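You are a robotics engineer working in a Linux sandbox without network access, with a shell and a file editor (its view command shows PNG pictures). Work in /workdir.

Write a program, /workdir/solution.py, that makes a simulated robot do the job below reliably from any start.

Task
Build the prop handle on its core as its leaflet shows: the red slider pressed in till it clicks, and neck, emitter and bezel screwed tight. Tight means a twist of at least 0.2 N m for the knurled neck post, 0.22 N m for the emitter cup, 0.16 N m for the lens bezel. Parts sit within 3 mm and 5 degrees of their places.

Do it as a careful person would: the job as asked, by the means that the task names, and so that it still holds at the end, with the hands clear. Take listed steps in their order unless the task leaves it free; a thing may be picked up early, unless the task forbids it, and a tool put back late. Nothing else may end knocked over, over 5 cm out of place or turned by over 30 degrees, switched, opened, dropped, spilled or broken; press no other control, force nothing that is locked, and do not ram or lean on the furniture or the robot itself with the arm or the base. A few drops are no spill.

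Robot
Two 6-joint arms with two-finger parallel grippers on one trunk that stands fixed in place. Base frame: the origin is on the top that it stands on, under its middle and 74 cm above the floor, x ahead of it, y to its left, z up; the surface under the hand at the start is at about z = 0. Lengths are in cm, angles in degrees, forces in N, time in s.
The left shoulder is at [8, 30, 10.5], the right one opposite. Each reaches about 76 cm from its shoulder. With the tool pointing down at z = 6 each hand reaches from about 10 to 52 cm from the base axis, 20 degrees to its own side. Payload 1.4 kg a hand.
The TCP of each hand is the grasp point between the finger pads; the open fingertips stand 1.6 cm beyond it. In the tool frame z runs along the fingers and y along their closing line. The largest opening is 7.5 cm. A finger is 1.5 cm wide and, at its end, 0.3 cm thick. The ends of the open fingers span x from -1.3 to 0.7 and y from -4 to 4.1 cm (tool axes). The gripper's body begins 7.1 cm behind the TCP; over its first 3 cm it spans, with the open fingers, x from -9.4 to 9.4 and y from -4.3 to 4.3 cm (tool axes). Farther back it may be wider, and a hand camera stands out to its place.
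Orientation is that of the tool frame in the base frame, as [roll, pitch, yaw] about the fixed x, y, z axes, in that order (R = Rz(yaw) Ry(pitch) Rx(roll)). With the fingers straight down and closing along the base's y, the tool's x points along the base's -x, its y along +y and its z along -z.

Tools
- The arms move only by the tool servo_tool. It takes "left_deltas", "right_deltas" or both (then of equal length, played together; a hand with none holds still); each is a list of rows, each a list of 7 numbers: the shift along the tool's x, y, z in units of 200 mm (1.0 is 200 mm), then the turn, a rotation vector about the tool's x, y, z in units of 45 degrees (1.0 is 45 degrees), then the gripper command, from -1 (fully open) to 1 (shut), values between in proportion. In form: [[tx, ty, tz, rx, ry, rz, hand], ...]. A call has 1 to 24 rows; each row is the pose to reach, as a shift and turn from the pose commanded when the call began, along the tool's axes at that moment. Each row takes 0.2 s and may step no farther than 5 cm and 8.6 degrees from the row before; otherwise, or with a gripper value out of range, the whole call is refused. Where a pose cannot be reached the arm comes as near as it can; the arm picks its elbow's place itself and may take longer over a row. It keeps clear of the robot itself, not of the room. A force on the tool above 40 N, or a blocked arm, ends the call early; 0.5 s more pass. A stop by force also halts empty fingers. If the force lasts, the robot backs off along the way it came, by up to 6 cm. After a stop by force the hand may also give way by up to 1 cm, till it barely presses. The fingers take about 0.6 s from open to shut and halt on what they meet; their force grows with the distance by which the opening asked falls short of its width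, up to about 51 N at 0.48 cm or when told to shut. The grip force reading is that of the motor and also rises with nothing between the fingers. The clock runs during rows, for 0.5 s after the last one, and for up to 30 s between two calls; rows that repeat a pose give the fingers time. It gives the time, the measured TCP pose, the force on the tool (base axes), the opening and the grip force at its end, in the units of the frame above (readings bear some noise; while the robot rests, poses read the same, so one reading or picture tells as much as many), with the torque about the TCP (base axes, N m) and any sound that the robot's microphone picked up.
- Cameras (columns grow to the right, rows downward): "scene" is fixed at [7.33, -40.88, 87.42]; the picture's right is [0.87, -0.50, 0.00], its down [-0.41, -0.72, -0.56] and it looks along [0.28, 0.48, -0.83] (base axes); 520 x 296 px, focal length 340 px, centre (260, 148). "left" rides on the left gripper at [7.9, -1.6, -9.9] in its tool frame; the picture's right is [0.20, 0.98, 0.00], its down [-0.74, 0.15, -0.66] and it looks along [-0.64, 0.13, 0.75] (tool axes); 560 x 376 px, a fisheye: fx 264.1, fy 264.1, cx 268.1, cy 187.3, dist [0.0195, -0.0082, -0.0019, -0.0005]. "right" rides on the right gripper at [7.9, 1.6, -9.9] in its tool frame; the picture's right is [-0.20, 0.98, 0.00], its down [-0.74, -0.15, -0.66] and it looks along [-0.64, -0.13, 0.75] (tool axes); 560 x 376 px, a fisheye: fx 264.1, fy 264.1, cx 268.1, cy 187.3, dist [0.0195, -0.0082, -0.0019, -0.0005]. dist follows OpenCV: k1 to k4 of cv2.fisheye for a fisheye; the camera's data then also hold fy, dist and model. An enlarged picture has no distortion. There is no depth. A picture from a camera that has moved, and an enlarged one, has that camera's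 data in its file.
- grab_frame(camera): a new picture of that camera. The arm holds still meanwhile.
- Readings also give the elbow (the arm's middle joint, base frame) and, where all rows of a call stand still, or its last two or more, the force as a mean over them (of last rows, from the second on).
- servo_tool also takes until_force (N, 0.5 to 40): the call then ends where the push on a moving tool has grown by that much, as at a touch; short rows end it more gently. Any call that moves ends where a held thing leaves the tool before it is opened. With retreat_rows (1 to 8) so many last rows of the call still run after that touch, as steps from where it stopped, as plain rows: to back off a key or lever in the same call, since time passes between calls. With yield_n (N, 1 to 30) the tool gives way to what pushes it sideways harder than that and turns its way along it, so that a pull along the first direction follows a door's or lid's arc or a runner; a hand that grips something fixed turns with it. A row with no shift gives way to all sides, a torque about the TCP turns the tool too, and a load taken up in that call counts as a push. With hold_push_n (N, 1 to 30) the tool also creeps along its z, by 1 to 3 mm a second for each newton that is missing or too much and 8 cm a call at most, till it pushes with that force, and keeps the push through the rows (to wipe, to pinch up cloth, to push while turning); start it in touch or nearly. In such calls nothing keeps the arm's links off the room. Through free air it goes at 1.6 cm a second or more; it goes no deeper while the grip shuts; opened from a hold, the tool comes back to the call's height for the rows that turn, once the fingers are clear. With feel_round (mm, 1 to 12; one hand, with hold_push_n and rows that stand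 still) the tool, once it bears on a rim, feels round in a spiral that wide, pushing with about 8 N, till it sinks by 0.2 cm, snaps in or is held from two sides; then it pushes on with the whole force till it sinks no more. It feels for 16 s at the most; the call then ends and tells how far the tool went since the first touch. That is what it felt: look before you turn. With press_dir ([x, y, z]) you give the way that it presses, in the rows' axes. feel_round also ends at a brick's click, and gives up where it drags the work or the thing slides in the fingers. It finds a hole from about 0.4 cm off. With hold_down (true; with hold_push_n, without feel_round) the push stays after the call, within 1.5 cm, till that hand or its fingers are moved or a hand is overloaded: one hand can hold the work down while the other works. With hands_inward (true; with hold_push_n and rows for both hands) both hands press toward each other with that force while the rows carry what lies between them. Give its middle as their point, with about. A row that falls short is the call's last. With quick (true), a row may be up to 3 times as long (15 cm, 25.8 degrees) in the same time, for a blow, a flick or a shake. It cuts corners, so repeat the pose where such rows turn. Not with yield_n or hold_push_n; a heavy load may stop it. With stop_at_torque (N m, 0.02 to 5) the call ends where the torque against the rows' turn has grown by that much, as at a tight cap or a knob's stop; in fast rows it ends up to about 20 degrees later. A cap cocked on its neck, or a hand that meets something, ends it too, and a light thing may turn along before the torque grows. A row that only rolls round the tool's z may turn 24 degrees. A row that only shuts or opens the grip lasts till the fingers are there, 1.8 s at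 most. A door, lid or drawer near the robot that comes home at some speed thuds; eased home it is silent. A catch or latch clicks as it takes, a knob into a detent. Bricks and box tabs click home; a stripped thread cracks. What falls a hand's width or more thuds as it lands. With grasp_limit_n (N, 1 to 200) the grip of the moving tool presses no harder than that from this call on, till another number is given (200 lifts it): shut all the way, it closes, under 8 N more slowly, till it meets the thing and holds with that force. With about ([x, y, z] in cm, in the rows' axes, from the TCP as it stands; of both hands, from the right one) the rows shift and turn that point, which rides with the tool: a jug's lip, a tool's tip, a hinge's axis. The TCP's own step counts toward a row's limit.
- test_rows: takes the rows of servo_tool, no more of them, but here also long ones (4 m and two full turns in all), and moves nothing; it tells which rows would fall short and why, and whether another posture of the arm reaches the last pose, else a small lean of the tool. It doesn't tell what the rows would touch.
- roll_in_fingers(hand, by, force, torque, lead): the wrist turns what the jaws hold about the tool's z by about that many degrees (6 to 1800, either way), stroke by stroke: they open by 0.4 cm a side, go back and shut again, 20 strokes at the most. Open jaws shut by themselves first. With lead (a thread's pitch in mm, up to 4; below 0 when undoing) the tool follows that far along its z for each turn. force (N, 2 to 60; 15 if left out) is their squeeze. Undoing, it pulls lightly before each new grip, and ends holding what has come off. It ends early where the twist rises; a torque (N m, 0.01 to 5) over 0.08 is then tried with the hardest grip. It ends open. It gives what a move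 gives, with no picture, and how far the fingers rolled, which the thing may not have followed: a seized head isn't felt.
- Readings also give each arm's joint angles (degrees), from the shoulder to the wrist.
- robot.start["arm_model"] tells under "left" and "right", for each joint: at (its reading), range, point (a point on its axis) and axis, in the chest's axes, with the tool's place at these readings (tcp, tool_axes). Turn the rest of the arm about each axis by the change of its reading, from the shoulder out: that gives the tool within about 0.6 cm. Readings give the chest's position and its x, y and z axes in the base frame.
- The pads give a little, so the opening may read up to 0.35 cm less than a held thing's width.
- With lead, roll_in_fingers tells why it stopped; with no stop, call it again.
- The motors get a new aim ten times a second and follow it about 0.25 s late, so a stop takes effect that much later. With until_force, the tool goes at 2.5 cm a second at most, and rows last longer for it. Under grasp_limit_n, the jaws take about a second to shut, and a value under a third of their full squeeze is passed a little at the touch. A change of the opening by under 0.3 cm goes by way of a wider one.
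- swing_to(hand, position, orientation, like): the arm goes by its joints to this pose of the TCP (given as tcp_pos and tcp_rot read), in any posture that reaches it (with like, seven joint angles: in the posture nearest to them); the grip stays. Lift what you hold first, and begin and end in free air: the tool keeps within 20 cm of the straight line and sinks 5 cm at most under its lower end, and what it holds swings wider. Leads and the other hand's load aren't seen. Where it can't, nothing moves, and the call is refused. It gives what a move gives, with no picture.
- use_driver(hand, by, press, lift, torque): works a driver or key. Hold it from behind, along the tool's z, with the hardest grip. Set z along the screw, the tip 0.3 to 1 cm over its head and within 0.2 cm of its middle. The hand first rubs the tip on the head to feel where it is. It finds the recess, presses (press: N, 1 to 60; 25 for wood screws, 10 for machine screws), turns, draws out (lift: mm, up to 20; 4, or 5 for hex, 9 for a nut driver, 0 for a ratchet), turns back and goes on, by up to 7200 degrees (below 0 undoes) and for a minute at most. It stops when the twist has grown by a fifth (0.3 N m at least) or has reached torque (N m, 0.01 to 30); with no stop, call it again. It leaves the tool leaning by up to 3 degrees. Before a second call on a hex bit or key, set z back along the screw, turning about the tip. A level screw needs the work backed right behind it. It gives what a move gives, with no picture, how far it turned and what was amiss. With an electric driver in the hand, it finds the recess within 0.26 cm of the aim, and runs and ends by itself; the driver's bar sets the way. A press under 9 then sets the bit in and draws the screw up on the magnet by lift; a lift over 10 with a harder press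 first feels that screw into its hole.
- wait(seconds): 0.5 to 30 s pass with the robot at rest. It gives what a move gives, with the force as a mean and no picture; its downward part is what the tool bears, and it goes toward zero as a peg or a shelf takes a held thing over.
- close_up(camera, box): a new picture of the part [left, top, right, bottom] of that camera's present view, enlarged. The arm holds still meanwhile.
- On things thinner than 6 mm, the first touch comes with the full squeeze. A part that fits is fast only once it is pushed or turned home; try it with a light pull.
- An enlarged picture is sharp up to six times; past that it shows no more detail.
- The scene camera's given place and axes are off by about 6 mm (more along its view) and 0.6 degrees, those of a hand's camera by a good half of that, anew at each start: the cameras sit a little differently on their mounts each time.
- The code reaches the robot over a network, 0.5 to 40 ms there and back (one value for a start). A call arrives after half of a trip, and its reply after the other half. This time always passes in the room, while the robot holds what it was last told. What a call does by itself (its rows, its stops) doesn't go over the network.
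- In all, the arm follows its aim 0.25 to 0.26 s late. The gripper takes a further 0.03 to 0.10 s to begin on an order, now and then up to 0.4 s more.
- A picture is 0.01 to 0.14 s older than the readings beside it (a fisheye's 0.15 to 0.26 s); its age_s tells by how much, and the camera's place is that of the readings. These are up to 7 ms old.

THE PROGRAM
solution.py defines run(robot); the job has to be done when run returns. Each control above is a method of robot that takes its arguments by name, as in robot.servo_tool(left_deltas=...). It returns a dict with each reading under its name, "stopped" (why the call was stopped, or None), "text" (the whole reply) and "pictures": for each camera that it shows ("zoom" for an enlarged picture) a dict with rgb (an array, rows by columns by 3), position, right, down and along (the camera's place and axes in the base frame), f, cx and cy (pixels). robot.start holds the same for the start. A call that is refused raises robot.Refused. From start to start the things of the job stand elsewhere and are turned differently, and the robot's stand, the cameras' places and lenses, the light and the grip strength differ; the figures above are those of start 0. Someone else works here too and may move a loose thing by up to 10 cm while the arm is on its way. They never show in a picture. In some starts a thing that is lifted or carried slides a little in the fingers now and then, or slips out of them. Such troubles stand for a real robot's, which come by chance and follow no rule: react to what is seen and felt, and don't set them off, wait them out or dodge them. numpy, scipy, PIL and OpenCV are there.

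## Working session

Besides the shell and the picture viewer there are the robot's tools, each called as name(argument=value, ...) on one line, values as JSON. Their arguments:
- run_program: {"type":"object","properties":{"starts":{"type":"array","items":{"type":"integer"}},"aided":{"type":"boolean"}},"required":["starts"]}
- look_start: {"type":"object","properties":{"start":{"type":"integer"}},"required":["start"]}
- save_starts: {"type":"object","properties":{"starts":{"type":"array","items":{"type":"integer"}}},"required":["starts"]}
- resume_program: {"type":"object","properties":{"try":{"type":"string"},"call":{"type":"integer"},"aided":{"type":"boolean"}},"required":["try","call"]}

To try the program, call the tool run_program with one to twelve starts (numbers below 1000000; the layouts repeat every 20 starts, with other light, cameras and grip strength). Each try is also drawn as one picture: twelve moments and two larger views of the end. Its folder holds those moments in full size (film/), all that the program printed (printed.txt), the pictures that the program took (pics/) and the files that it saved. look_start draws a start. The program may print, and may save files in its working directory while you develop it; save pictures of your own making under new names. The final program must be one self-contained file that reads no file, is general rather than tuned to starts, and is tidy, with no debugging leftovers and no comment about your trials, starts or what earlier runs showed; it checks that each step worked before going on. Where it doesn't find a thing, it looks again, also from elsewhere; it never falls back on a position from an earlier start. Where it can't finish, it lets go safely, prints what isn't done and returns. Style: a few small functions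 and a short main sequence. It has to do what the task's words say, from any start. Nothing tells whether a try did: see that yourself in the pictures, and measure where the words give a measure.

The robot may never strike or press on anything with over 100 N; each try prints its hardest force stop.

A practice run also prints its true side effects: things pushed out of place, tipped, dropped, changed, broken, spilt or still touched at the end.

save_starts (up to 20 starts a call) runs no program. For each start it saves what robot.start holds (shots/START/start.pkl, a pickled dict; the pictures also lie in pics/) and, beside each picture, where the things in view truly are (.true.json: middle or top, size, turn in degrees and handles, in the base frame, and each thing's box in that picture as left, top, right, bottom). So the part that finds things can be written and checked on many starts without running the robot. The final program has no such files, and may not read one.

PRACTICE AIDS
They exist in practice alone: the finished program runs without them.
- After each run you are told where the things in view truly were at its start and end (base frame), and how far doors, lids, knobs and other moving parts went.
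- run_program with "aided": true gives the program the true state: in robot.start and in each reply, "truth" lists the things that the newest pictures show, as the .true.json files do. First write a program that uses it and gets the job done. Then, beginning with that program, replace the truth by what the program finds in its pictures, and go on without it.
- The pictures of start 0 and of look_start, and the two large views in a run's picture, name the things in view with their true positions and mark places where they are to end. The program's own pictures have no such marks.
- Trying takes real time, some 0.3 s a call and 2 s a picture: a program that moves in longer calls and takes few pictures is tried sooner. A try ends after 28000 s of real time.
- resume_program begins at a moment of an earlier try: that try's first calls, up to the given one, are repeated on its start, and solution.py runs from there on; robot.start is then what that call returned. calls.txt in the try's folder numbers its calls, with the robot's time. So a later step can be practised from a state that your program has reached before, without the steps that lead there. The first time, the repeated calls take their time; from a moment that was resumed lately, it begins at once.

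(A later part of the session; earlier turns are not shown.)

View /workdir/v/a.png

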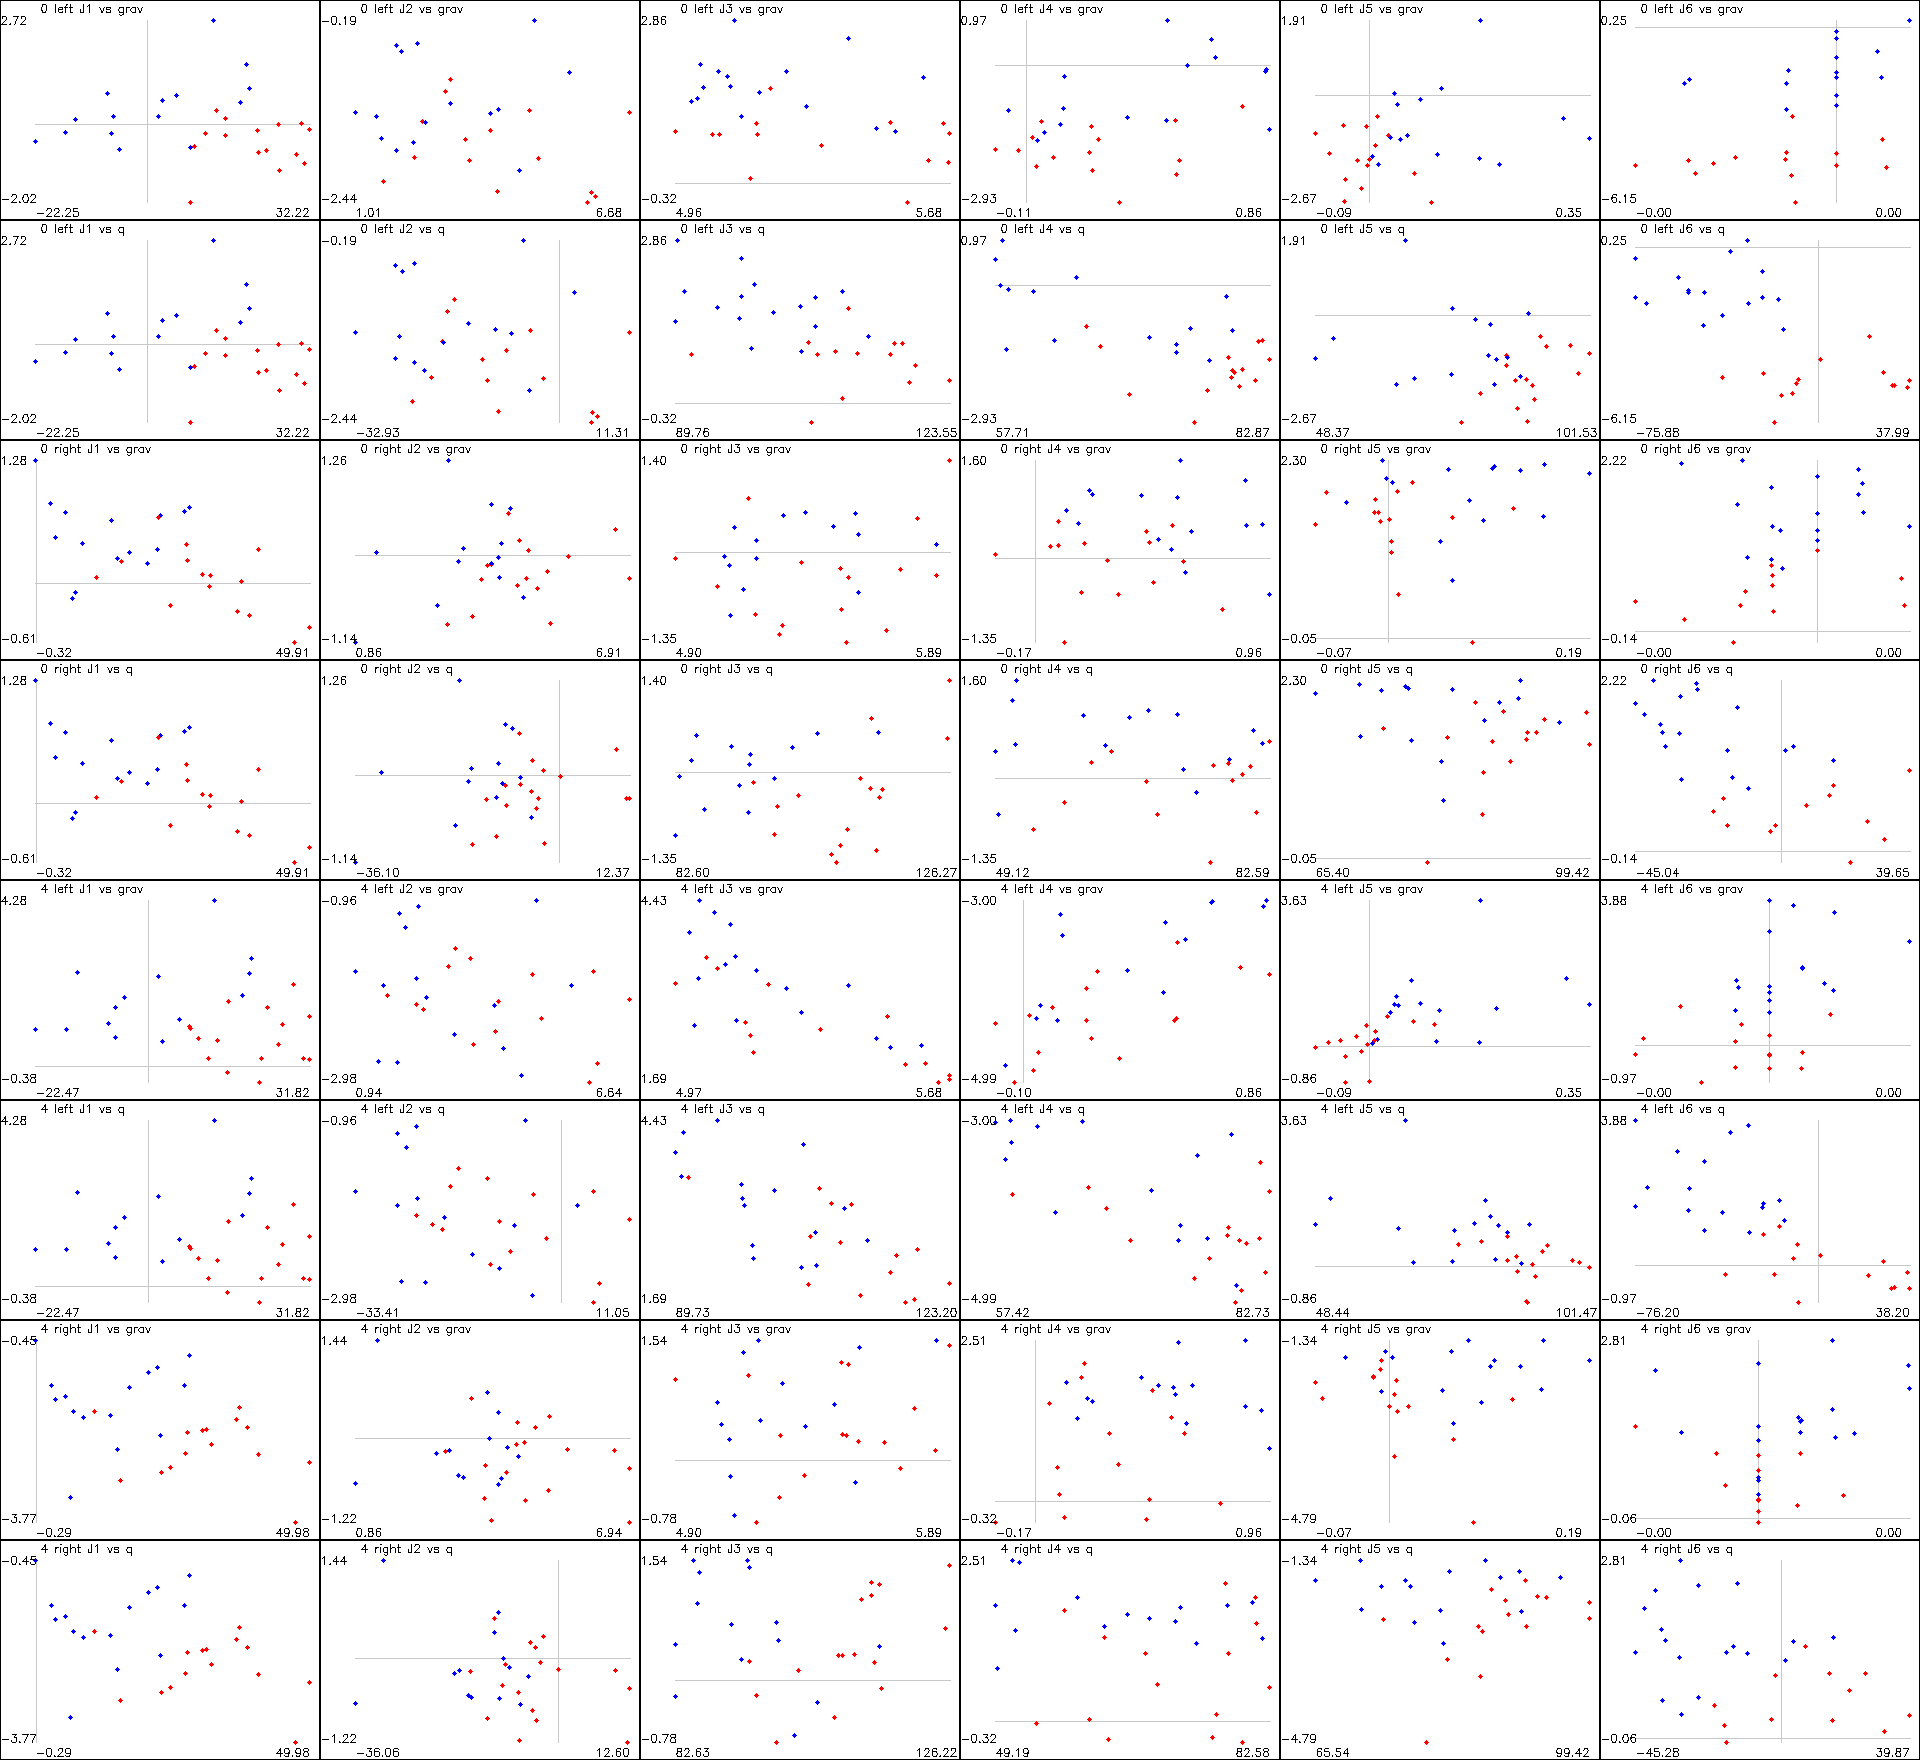

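```bash
cd /workdir; ls; ls tools runs v | head -100; cat tools/base0.py
```

```text
pics
runs
shots
solution.py
start0
tools
v
runs:
002_start1
003_start0
004_start0
005_start0
006_start0
007_start0
008_start0
008_start4

tools:
aik.py
base0.py
kin.py
mont.py
plot.py
showlog.py
vis0.py

v:
a.png
b.png
leaflet.png
import numpy as np, pickle, time
from scipy.spatial.transform import Rotation as Rot
np.set_printoptions(precision=2,suppress=True,linewidth=200)
def orient(psi,th):
    return Rot.from_euler('ZY',[psi,-th],degrees=True).as_matrix()@np.diag([-1.,1,-1])
LO=np.array([-148,-88,2,-88,2,-118.]); HI=np.array([173,118,175,88,178,118.])
def Ry(a): c,s=np.cos(a),np.sin(a); return np.array([[c,0,s],[0,1,0],[-s,0,c]])
def Rz(a): c,s=np.cos(a),np.sin(a); return np.array([[c,-s,0],[s,c,0],[0,0,1]])
def Rx(a): c,s=np.cos(a),np.sin(a); return np.array([[1,0,0],[0,c,-s],[0,s,c]])
T0=np.array([[0,0,1.],[0,1,0],[-1,0,0]])
def fk(q,side,full=False):
    a=np.radians(q); m=-side
    R1=Rz(m*a[0]); p1=np.array([6,30*side,10.5]); p2=p1+R1@[2,0,0]
    R2=R1@Ry(a[1]); p3=p2+R2@[0,0,26.4]
    R3=R2@Ry(a[2]-np.pi/2); p4=p3+R3@[24.5,0,6]
    R4=R3@Ry(a[3]); p5=p4+R4@[7.39,0,0]
    R5=R4@Rz(side*(a[4]-np.pi/2)); R6=R5@Rx(m*a[5]); R=R6@T0
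    p=p5+R@[4.4,0,16.64]
    if full: return p,R,np.array([p1,p2,p3,p4,p5,p5]),np.array([m*R1[:,2],R1[:,1],R1[:,1],R1[:,1],side*R4[:,2],m*R5[:,0]])
    return p,R
def ik(p,R,side):
    m=-side
    w=p-R@[4.4,0,16.64]-[6,30*side,10.5]
    az=np.arctan2(w[1],w[0]); R1=Rz(az); w=R1.T@w-[2,0,0]; Rl=R1.T@R; z=Rl[:,2]
    pit=np.arctan2(-z[2],z[0])
    if pit<-np.pi/2: pit+=2*np.pi
    s5=np.arcsin(np.clip(z[1],-1,1))
    X=(Ry(pit)@Rz(s5)).T@Rl@T0.T
    q6=np.arctan2(X[2,1],X[1,1])
    w=w-Ry(pit)@[7.39,0,0]
    d=np.hypot(w[0],w[2]); L1=26.4; L2=np.hypot(24.5,6); b=np.arctan2(6,24.5)
    c=(d*d-L1*L1-L2*L2)/(2*L1*L2)
    if abs(c)>1: return None
    e=np.arccos(c)
    q2=np.arctan2(w[0],w[2])-np.arctan2(L2*np.sin(e),L1+L2*np.cos(e))
    q3=e+b
    q4=pit-q2-(q3-np.pi/2)
    return np.degrees([m*az,q2,q3,q4,np.pi/2+side*s5,m*q6])
LOG=[]
class Arm:
    def __init__(s,robot,name):
        s.robot=robot; s.name=name; s.side=1 if name=='left' else -1; s.grip=-1
        s.read(robot.start); s.cp,s.cR=s.p.copy(),s.R.copy()
    def read(s,r):
        s.r=r; s.p=np.array(r[s.name+'_tcp_pos']); s.R=Rot.from_euler('xyz',r[s.name+'_tcp_rot'],degrees=True).as_matrix()
        s.F=np.array(r[s.name+'_contact_force']); s.M=np.array(r[s.name+'_moment']); s.gap=r[s.name+'_finger_gap']
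        s.q=ik(s.p,s.R,s.side)
    def rows(s,poses,**kw):
        rows=[[*(s.cR.T@(p-s.cp)/20),*(Rot.from_matrix(s.cR.T@R).as_rotvec(degrees=True)/45),s.grip] for p,R in poses]
        rows=[[float(v) for v in r] for r in rows]
        r=s.robot.servo_tool(**{s.name+'_deltas':rows},**kw); s.read(r)
        s.cp,s.cR=poses[-1]
        if r['stopped']: print('STOP',r['stopped']); s.cp,s.cR=s.p.copy(),s.R.copy()
        LOG.append(dict(arm=s.name,cp=s.cp,cR=s.cR,r={k:v for k,v in r.items() if k!='pictures'}))
        return r
    def go(s,p,R,step=3.,turn=6.,hold=0,joint=False,**kw):
        p=np.array(p,float); rv=Rot.from_matrix(s.cR.T@R).as_rotvec()
        n=int(max(1,np.ceil(np.linalg.norm(p-s.cp)/step),np.ceil(np.degrees(np.linalg.norm(rv))/turn)))
        poses=[(s.cp+(p-s.cp)*t,s.cR@Rot.from_rotvec(rv*t).as_matrix()) for t in np.arange(1,n+1)/n]+[(p,R)]*hold
        for i in range(0,len(poses),24):
            r=s.rows(poses[i:i+24],**kw)
            if r['stopped']: break
        return r
    def show(s,tag=''):
        qc=ik(s.cp,s.cR,s.side)
        print(tag,'t',s.r['time'],'p',s.p,'err',s.p-s.cp,'dq',s.q-qc,'F',s.F,'M',s.M)
def save():
    pickle.dump(LOG,open('log.pkl','wb'))
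class Cam:
    def __init__(s,pic):
        s.rgb=pic.get('rgb'); s.pos=np.array(pic['position'],float)
        s.R=Rot.from_matrix(np.array([pic['right'],pic['down'],pic['along']]).T).as_matrix()
        s.f=pic['f']; s.c=np.array([pic['cx'],pic['cy']]); s.k=pic.get('dist')
    def project(s,P):
        v=(np.asarray(P,float)-s.pos)@s.R
        if s.k is None: return v[...,:2]/v[...,2:]*s.f+s.c
        r=np.linalg.norm(v[...,:2],axis=-1,keepdims=True)+1e-12; t=np.arctan2(r,v[...,2:])
        return v[...,:2]/r*t*(1+s.k[0]*t**2+s.k[1]*t**4+s.k[2]*t**6+s.k[3]*t**8)*s.f+s.c
def pic(robot,cam,tag=''):
    r=robot.grab_frame(camera=cam); LOG.append(dict(tag=tag,cam=cam,pic=r['pictures'][cam],r={k:v for k,v in r.items() if k!='pictures'})); return r['pictures'][cam]
def zoom(robot,cam,full,P,half,tag=''):
    c=Cam(full); u=c.project(P); h=half*c.f/np.linalg.norm(np.array(P)-c.pos); H,W=full['rgb'].shape[:2]
    u=np.clip(u,h,[W-h,H-h])
    r=robot.close_up(camera=cam,box=[int(u[0]-h),int(u[1]-h),int(u[0]+h),int(u[1]+h)])
    LOG.append(dict(tag=tag,cam=cam,pic=r['pictures']['zoom'],r={k:v for k,v in r.items() if k!='pictures'})); return r['pictures']['zoom']
def campose(arm,eye,psi,th):
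    R=orient(psi,th); return np.array(eye)-R@[7.9,-1.6*arm.side,-9.9],R
```

```bash
cd /workdir; cat tools/vis0.py; cat tools/showlog.py; cat /tmp/c.py /tmp/d.py
```

```text
import numpy as np, cv2, copy
from scipy.spatial.transform import Rotation as Rot
from scipy.ndimage import map_coordinates
def unit(v): return v/(np.linalg.norm(v,axis=-1,keepdims=True)+1e-12)
def rotv(v): return Rot.from_rotvec(v).as_matrix()
class View:
    def __init__(s,pic):
        s.rgb=pic['rgb']; s.pos=np.array(pic['position'],float)
        s.R=Rot.from_matrix(np.array([pic['right'],pic['down'],pic['along']]).T).as_matrix()
        s.f=pic['f']; s.c=np.array([pic['cx'],pic['cy']])-0.5; s.k=pic.get('dist')
        s.size=np.array(s.rgb.shape[1::-1])
        im=np.sqrt(s.rgb.astype(np.float32)/255+0.02)
        im=cv2.GaussianBlur(im,(0,0),0.8 if s.k is not None else 1.2)
        s.gx=cv2.Sobel(im,cv2.CV_32F,1,0)/8; s.gy=cv2.Sobel(im,cv2.CV_32F,0,1)/8
        xx,yy,xy=(s.gx**2).sum(2),(s.gy**2).sum(2),(s.gx*s.gy).sum(2)
        s.field=np.dstack([xx-yy,2*xy])/(xx+yy+0.012**2)[...,None]
    def project(s,P):
        v=(np.asarray(P,float)-s.pos)@s.R
        if s.k is None: return v[...,:2]/np.maximum(v[...,2:],1e-3)*s.f+s.c
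        r=np.linalg.norm(v[...,:2],axis=-1,keepdims=True)+1e-12; t=np.arctan2(r,v[...,2:])
        return v[...,:2]/r*t*(1+s.k[0]*t**2+s.k[1]*t**4+s.k[2]*t**6+s.k[3]*t**8)*s.f+s.c
    def ray(s,u):
        d=(np.asarray(u,float)-s.c)/s.f
        if s.k is None: return unit(np.concatenate([d,np.ones_like(d[...,:1])],-1))@s.R.T
        r=np.linalg.norm(d,axis=-1,keepdims=True)+1e-12; t=r
        for _ in range(6): t=r/(1+s.k[0]*t**2+s.k[1]*t**4+s.k[2]*t**6+s.k[3]*t**8)
        return np.concatenate([d/r*np.sin(t),np.cos(t)],-1)@s.R.T
    def moved(s,x):
        v=copy.copy(s); v.pos=s.pos+x[:3]; v.R=rotv(x[3:6])@s.R; return v
    def inside(s,u,m=4):
        ok=((u>m)&(u<s.size-m)).all(-1)
        return ok&(np.linalg.norm(u-s.c,axis=-1)<285) if s.k is not None else ok
class Solid:
    def __init__(s,profile):
        s.p=np.array(profile,float); d=unit(np.diff(s.p,axis=0)); s.n=np.c_[d[:,1],-d[:,0]]
        s.r=s.p[:,0].max(); s.z0=s.p[:,1].min(); s.z1=s.p[:,1].max()
        m=np.zeros((int((s.z1-s.z0)*50)+12,int(s.r*50)+8),np.uint8)
        cv2.fillPoly(m,[np.round((s.p-[0,s.z0-.1])*50).astype(np.int32)],1)
        s.mask=cv2.erode(m,np.ones((3,3)))
    def hides(s,P,eye):
        d=unit(eye-P); a=(d[:,:2]**2).sum(1)+1e-9; b=(P[:,:2]*d[:,:2]).sum(1); disc=b*b-a*((P[:,:2]**2).sum(1)-s.r**2)
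        root=np.sqrt(np.maximum(disc,0)); tz=np.sort((np.array([s.z0,s.z1])-P[:,2:])/(d[:,2:]+1e-9),axis=1)
        t0=np.maximum(np.maximum((-b-root)/a,tz[:,0]),.05); t1=np.minimum((-b+root)/a,tz[:,1])
        out=np.zeros(len(P),bool); i=np.flatnonzero(t1>t0)
        Q=P[i,None]+d[i,None]*np.linspace(t0[i],t1[i],24).T[...,None]
        rr=np.clip(np.round(np.hypot(Q[...,0],Q[...,1])*50).astype(int),0,s.mask.shape[1]-1); zz=np.clip(np.round((Q[...,2]-s.z0+.1)*50).astype(int),0,s.mask.shape[0]-1)
        out[i]=s.mask[zz,rr].any(1); return out
    def edges(s,eye,step):
        P,T=[],[]; L=np.linalg.norm(np.diff(s.p,axis=0),axis=1)
        for i in range(1,len(s.p)-1):
            r,z=s.p[i]
            if r<.05: continue
            a=np.linspace(0,2*np.pi,max(8,int(2*np.pi*r/step)),endpoint=False); e=np.c_[np.cos(a),np.sin(a)]
            Q=np.c_[r*e,np.full(len(a),z)]; v=eye-Q; v=np.c_[(v[:,:2]*e).sum(1),v[:,2]]
            f0,f1=v@s.n[i-1]>0,v@s.n[i]>0
            keep=(f0!=f1)|(f0&f1&(min(L[i-1],L[i])>.19)&(s.n[i-1]@s.n[i]<.8))
            P.append(Q[keep]); T.append(np.c_[-e[:,1],e[:,0],0*a][keep])
        for i in np.flatnonzero((s.n[:,0]>.1)&(L>.19)):
            (r,z),(nr,nz)=s.p[i],s.n[i]; c=(nr*r+nz*(z-eye[2]))/(nr*np.hypot(*eye[:2])+1e-9)
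            if abs(c)>=1: continue
            n=max(1,int(L[i]/step)); rz=s.p[i]+(s.p[i+1]-s.p[i])*((np.arange(n)+.5)/n)[:,None]
            for a in np.arctan2(eye[1],eye[0])+np.arccos(c)*np.array([-1,1]):
                P.append(np.c_[rz[:,0]*np.cos(a),rz[:,0]*np.sin(a),rz[:,1]]); T.append(np.tile([-nz*np.cos(a),-nz*np.sin(a),nr],(n,1)))
        return np.concatenate(P),np.concatenate(T)
def ring(r,h,c=.06,hole=.45): return Solid([(hole,0),(r-c,0),(r,c),(r,h-c),(r-c,h),(hole,h),(hole,0)])
def fin(r): return Solid([(.45,0),(.85,0),(.85,.2),(r-.05,.2),(r,.25),(r,.7),(r-.05,.75),(.85,.75),(.85,1),(.45,1),(.45,0)])
SH=dict(belt=ring(1.65,.5),collar=ring(1.9,1),leather=ring(1.65,1.6,.1),brass=ring(1.7,.5,.08),housing=ring(1.65,4.2),copper=ring(1.65,.7,.15),
  small=fin(1.5),medium=fin(1.9),large=fin(2.3),
  neck=Solid([(0,0),(1.35,0),(1.35,1.6),(.4,1.6),(.4,5.7),(.3,5.8),(0,5.8)]),
  cup=Solid([(0,0),(1.3,0),(1.3,.6),(2.1,1.25),(2.1,2.5),(1.7,2.5),(1.7,3.2),(1.42,3.2),(1.42,1.8),(0,1.8)]),
  holder=Solid([(0,1.2),(4,1.2),(4,3.1),(3.8,3.3),(0,3.3)]),
  rod=Solid([(0,4),(.4,4),(.4,18.9),(.3,19.05),(0,19.05)]))
KIT=[('belt',0,11),('collar',7.8,26),('leather',-7.8,18.5),('leather',7.8,11),('leather',0,18.5),('leather',7.8,18.5),('brass',0,33.5),('brass',-7.8,26),('brass',-7.8,11),('housing',0,26),
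 ('copper',-7.8,-26.6),('small',-7.8,-11),('medium',7.8,-26.6),('large',0,-11),('neck',0,-18.8),('cup',7.8,-18.8)]
def scene(core,extra=False):
    S=[(SH[n],np.array([core[0]+x,core[1]+y,2.]),np.eye(3)) for n,x,y in KIT]
    if extra: S+=[(SH[n],np.array([core[0]-.8,core[1]+.1,0.]),np.eye(3)) for n in ('holder','rod')]
    return S
def outline(view,things,px=3,blockers=()):
    P,T,I=[],[],[]
    for i,(sh,p,R) in enumerate(things):
        q,t=sh.edges(R.T@(view.pos-p),px*np.linalg.norm(view.pos-p)/view.f); P.append(q@R.T+p); T.append(t@R.T); I.append(np.full(len(q),i))
    P,T,I=map(np.concatenate,(P,T,I)); ok=view.inside(view.project(P))&((P-view.pos)@view.R[:,2]>0); P,T,I=P[ok],T[ok],I[ok]
    for sh,p,R in list(things)+list(blockers):
        ok=~sh.hides((P-p)@R,R.T@(view.pos-p)); P,T,I=P[ok],T[ok],I[ok]
    return P,T,I
def normals(view,P,T):
    u=view.project(P); t=unit(view.project(P+.01*T)-u); return u,np.stack([-t[...,1],t[...,0]],-1)
def sample(img,u):
    s=u.shape[:-1]; u=u.reshape(-1,s[-1],2).astype(np.float32)
    return cv2.remap(img,u[...,0],u[...,1],cv2.INTER_LINEAR).reshape(*s,-1)
def match(field,u,n):
    f=sample(field,u); return (f[...,0]*(n[...,0]**2-n[...,1]**2)+f[...,1]*2*n[...,0]*n[...,1])
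def peaks(view,u,n,reach):
    d=np.arange(-reach,reach+.01,.5); q=u[:,None]+n[:,None]*d[:,None]
    gx,gy=sample(view.gx,q),sample(view.gy,q)
    g=np.linalg.norm(gx*n[:,None,:1]+gy*n[:,None,1:],axis=-1); gt=np.linalg.norm(gx*n[:,None,1:]-gy*n[:,None,:1],axis=-1)
    m=g[:,1:-1]; top=(m>=g[:,:-2])&(m>g[:,2:])&(m>1.5*gt[:,1:-1])
    sc=top*m/(m+.015)*np.exp(-(d[1:-1]/reach)**2); j=sc.argmax(1); i=np.arange(len(u))
    a,b,c=g[i,j],g[i,j+1],g[i,j+2]
    return d[j+1]+.25*(a-c)/np.minimum(a-2*b+c,-1e-9), top[i,j]*b**2/(b**2+.012**2)
def fit_view(view,things,sig=(1,1,1,.1,.1,.1),reaches=(8,6,4,3,2,2)):
    x=np.zeros(6); sig=np.array(sig)
    for reach in reaches:
        v=view.moved(x); P,T,I=outline(v,things); u,n=normals(v,P,T); d,w=peaks(v,u,n,reach)
        J=np.stack([((view.moved(x+1e-4*e).project(P)-u)*n).sum(1)/1e-4 for e in np.eye(6)],1); dx=np.zeros(6)
        for _ in range(5):
            W=w/(1+((d-J@dx)/(reach/4))**2)**2
            H=J.T@(J*W[:,None])+np.diag(1/sig**2); dx=np.linalg.solve(H,J.T@(W*d)-x/sig**2)
        x+=dx
    return x,((np.abs(d-J@dx)<1)*w).mean(),H
def coarse(view,things,span=7):
    best=(-9,None); field=cv2.GaussianBlur(view.field,(0,0),2.0); P,T,I=outline(view,things,6); 
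    a=np.radians(np.arange(-span,span+.1,.6))
    for roll in np.radians(np.arange(-span,span+.1,2)):
        for ax in a:
            X=[np.r_[0,0,0,view.R@[ax,ay,roll]] for ay in a]; un=[normals(view.moved(x),P,T) for x in X]
            sc=match(field,np.array([q[0] for q in un]),np.array([q[1] for q in un])).mean(1)
            if sc.max()>best[0]: best=(sc.max(),X[sc.argmax()])
    return best
def draw(view,things,scale=2,col=(255,0,255)):
    im=cv2.resize(view.rgb,None,fx=scale,fy=scale,interpolation=cv2.INTER_CUBIC)
    for u in view.project(outline(view,things)[0]): cv2.circle(im,tuple(np.round(((u+.5)*scale-.5)*16).astype(int)),12,col,-1,shift=4)
    return im
def register(v0,S,spread=.8):
    best=(-1,None)
    P,T,I=outline(v0,S,6); field=cv2.GaussianBlur(v0.field,(0,0),2.0)
    rng=np.random.default_rng(0); sig=np.array([spread*.6]*3+[.035]*3); 
    def score(X):
        Rm=rotv(X[:,3:]); Q=np.einsum('kij,kni->knj',Rm,P[None]-v0.pos-X[:,None,:3])+v0.pos
        u,n=normals(v0,Q,np.einsum('kij,ni->knj',Rm,T)); return match(field,u,n).mean(1)
    X=rng.normal(size=(3000,6))*sig; s=score(X)
    for k in range(6):
        top=np.argsort(-s)[:40]; X=np.r_[X[top],np.repeat(X[top],20,0)+rng.normal(size=(800,6))*sig*.3*.75**k]; s=score(X)
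    for x0 in X[np.argsort(-s)[:1]]:
        v=v0.moved(x0); x,q,H=fit_view(v,S); v=v.moved(x); x,q,H=fit_view(v,S,reaches=(3,2,2)); v=v.moved(x)
        if q>best[0]: best=(q,v)
    return best
def shift_map(view,field,P,T,span):
    u,n=normals(view,P,T); u=np.round(u).astype(int); w=np.c_[n[:,0]**2-n[:,1]**2,2*n[:,0]*n[:,1]].astype(np.float32)
    m=np.zeros((2*span+1,)*2,np.float32)
    for (x,y),(a,b) in zip(u,w): m+=a*field[0][y:y+2*span+1,x:x+2*span+1]+b*field[1][y:y+2*span+1,x:x+2*span+1]
    return m/(len(u)+8)
def register(v0,S,sig=(.6,.6,.6,.04,.04,.04),span=45):
    sig=np.array(sig); rng=np.random.default_rng(0)
    P,T,I=outline(v0,S,3); ids=[i for i in np.unique(I) if (I==i).sum()>12]
    field=[np.pad(cv2.GaussianBlur(v0.field[...,k],(0,0),1.2),span) for k in (0,1)]
    maps=[shift_map(v0,field,P[I==i],T[I==i],span).clip(0)**2 for i in ids]; C=np.array([P[I==i].mean(0) for i in ids]); u0=v0.project(C)
    def score(X,maps):
        Q=np.einsum('kij,kni->knj',rotv(X[:,3:]),C[None]-v0.pos-X[:,None,:3])+v0.pos
        d=np.clip(np.round(v0.project(Q)-u0).astype(int)+span,0,2*span)
        return sum(m[d[:,i,1],d[:,i,0]] for i,m in enumerate(maps))-.01*((X/sig)**2).sum(1)
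    X=rng.normal(size=(20000,6))*sig
    for k,tol in enumerate((7,5,3,2,1,1,0,0)):
        s=score(X,[cv2.GaussianBlur(cv2.dilate(m,np.ones((2*tol+1,)*2)),(0,0),.5+tol/2) for m in maps]); top=np.argsort(-s)[:200]; best=X[top[0]]
        X=np.r_[X[top],np.repeat(X[top],30,0)+rng.normal(size=(6000,6))*sig*.35*.72**k]
    v=v0.moved(best); x,q,H=fit_view(v,S,reaches=(4,3,3,2)); v=v.moved(x); x,q,H=fit_view(v,S,reaches=(2,2)); return q,v.moved(x)
import sys,pickle,cv2,numpy as np,glob
def load(d=None):
    d=d or sorted(glob.glob('/workdir/runs/*'))[-1]
    return pickle.load(open(d+'/log.pkl','rb'))
def sheet(items,out,cols=4,size=480,flip=True):
    rows=(len(items)+cols-1)//cols; M=np.zeros((rows*size,cols*size,3),np.uint8)
    for k,(t,im) in enumerate(items):
        s=size/max(im.shape[:2]); im=cv2.resize(im,None,fx=s,fy=s,interpolation=cv2.INTER_AREA if s<1 else cv2.INTER_CUBIC)
        if flip: im=im[::-1,::-1]
        im=np.ascontiguousarray(im[...,::-1]); cv2.putText(im,t,(3,14),0,0.5,(0,255,255),1)
        M[k//cols*size:k//cols*size+im.shape[0],k%cols*size:k%cols*size+im.shape[1]]=im
    cv2.imwrite(out,M)
import sys; sys.path.insert(0,'tools')
from showlog import *; from vis0 import *
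d=sys.argv[1]
L=[e for e in load('runs/'+d) if 'pic' in e]
S=scene((34.3,4)); out=[]
for i,e in enumerate(L):
    v0=View(e['pic']); q,v=register(v0,S); x,q,H=fit_view(v,S,reaches=(2,)); v=v.moved(x)
    out.append((e['cam'],e['r'],v0.pos,v0.R,v.pos,v.R,q,H))
pickle.dump(out,open(f'/tmp/{d}.pkl','wb'))
import sys,pickle; sys.path.insert(0,'tools')
from base0 import *
from scipy.optimize import least_squares
def rotv(v): return Rot.from_rotvec(v).as_matrix()
def grav(q,s):
    p,R,pts,ax=fk(q,s,True)
    com=[(1,(pts[1]+pts[2])/2,1.5),(2,(pts[2]+pts[3])/2,1.0),(3,(pts[3]+pts[4])/2,.45),(4,pts[4]+R@[0,0,2],.4),(5,p+R@[-3.5,0,-9],.7)]
    return np.array([sum(ax[j]@np.cross(c-pts[j],[0,0,-9.81*m])/100 for k,c,m in com if k>=j) for j in range(6)])
for d in ('008_start0','008_start4'):
  D=pickle.load(open(f'/tmp/{d}.pkl','rb'))
  for name,s in (('left',1),('right',-1)):
    E=[e for e in D if e[0]==name]
    Q=[];Tc=[]
    for e in E:
        p=np.array(e[1][name+'_tcp_pos']); R=Rot.from_euler('xyz',e[1][name+'_tcp_rot'],degrees=True).as_matrix(); Q.append(ik(p,R,s)); Tc.append((R.T@(e[2]-p),R.T@e[3]))
    cp=np.mean([t[0] for t in Tc],0); cR=Rot.from_matrix([t[1] for t in Tc]).mean().as_matrix()
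    G=[grav(q,s) for q in Q]
    print(d,name,'q',np.round([e[6] for e in E],2), cp)
    def res(x,mode,raw=False):
        o=[]
        for e,q,g in zip(E,Q,G):
            dq=x[:6].copy()
            if mode>=1: dq+=x[12:18]*g
            if mode>=2: dq+=x[18:24]*np.tanh(g/.05)
            if mode>=3: dq+=x[24:30]*(q-[0,20,90,50,90,0])/57
            p,R=fk(q+dq,s); r=np.r_[p+R@(cp+x[6:9])-e[4],Rot.from_matrix(R@rotv(np.radians(x[9:12]))@cR@e[5].T).as_rotvec(degrees=True)]
            o.append(r)
        if raw: return np.array(o)
        return np.r_[np.ravel(o)/.1,x[6:12]/.4,x/5]
    for mode in range(4):
        r=least_squares(res,np.zeros(30),args=(mode,),loss='soft_l1'); o=res(r.x,mode,True)
        print(mode,'mad',np.median(np.abs(o),0)*1.48,'x',r.x[:12+6*mode].round(2))
```

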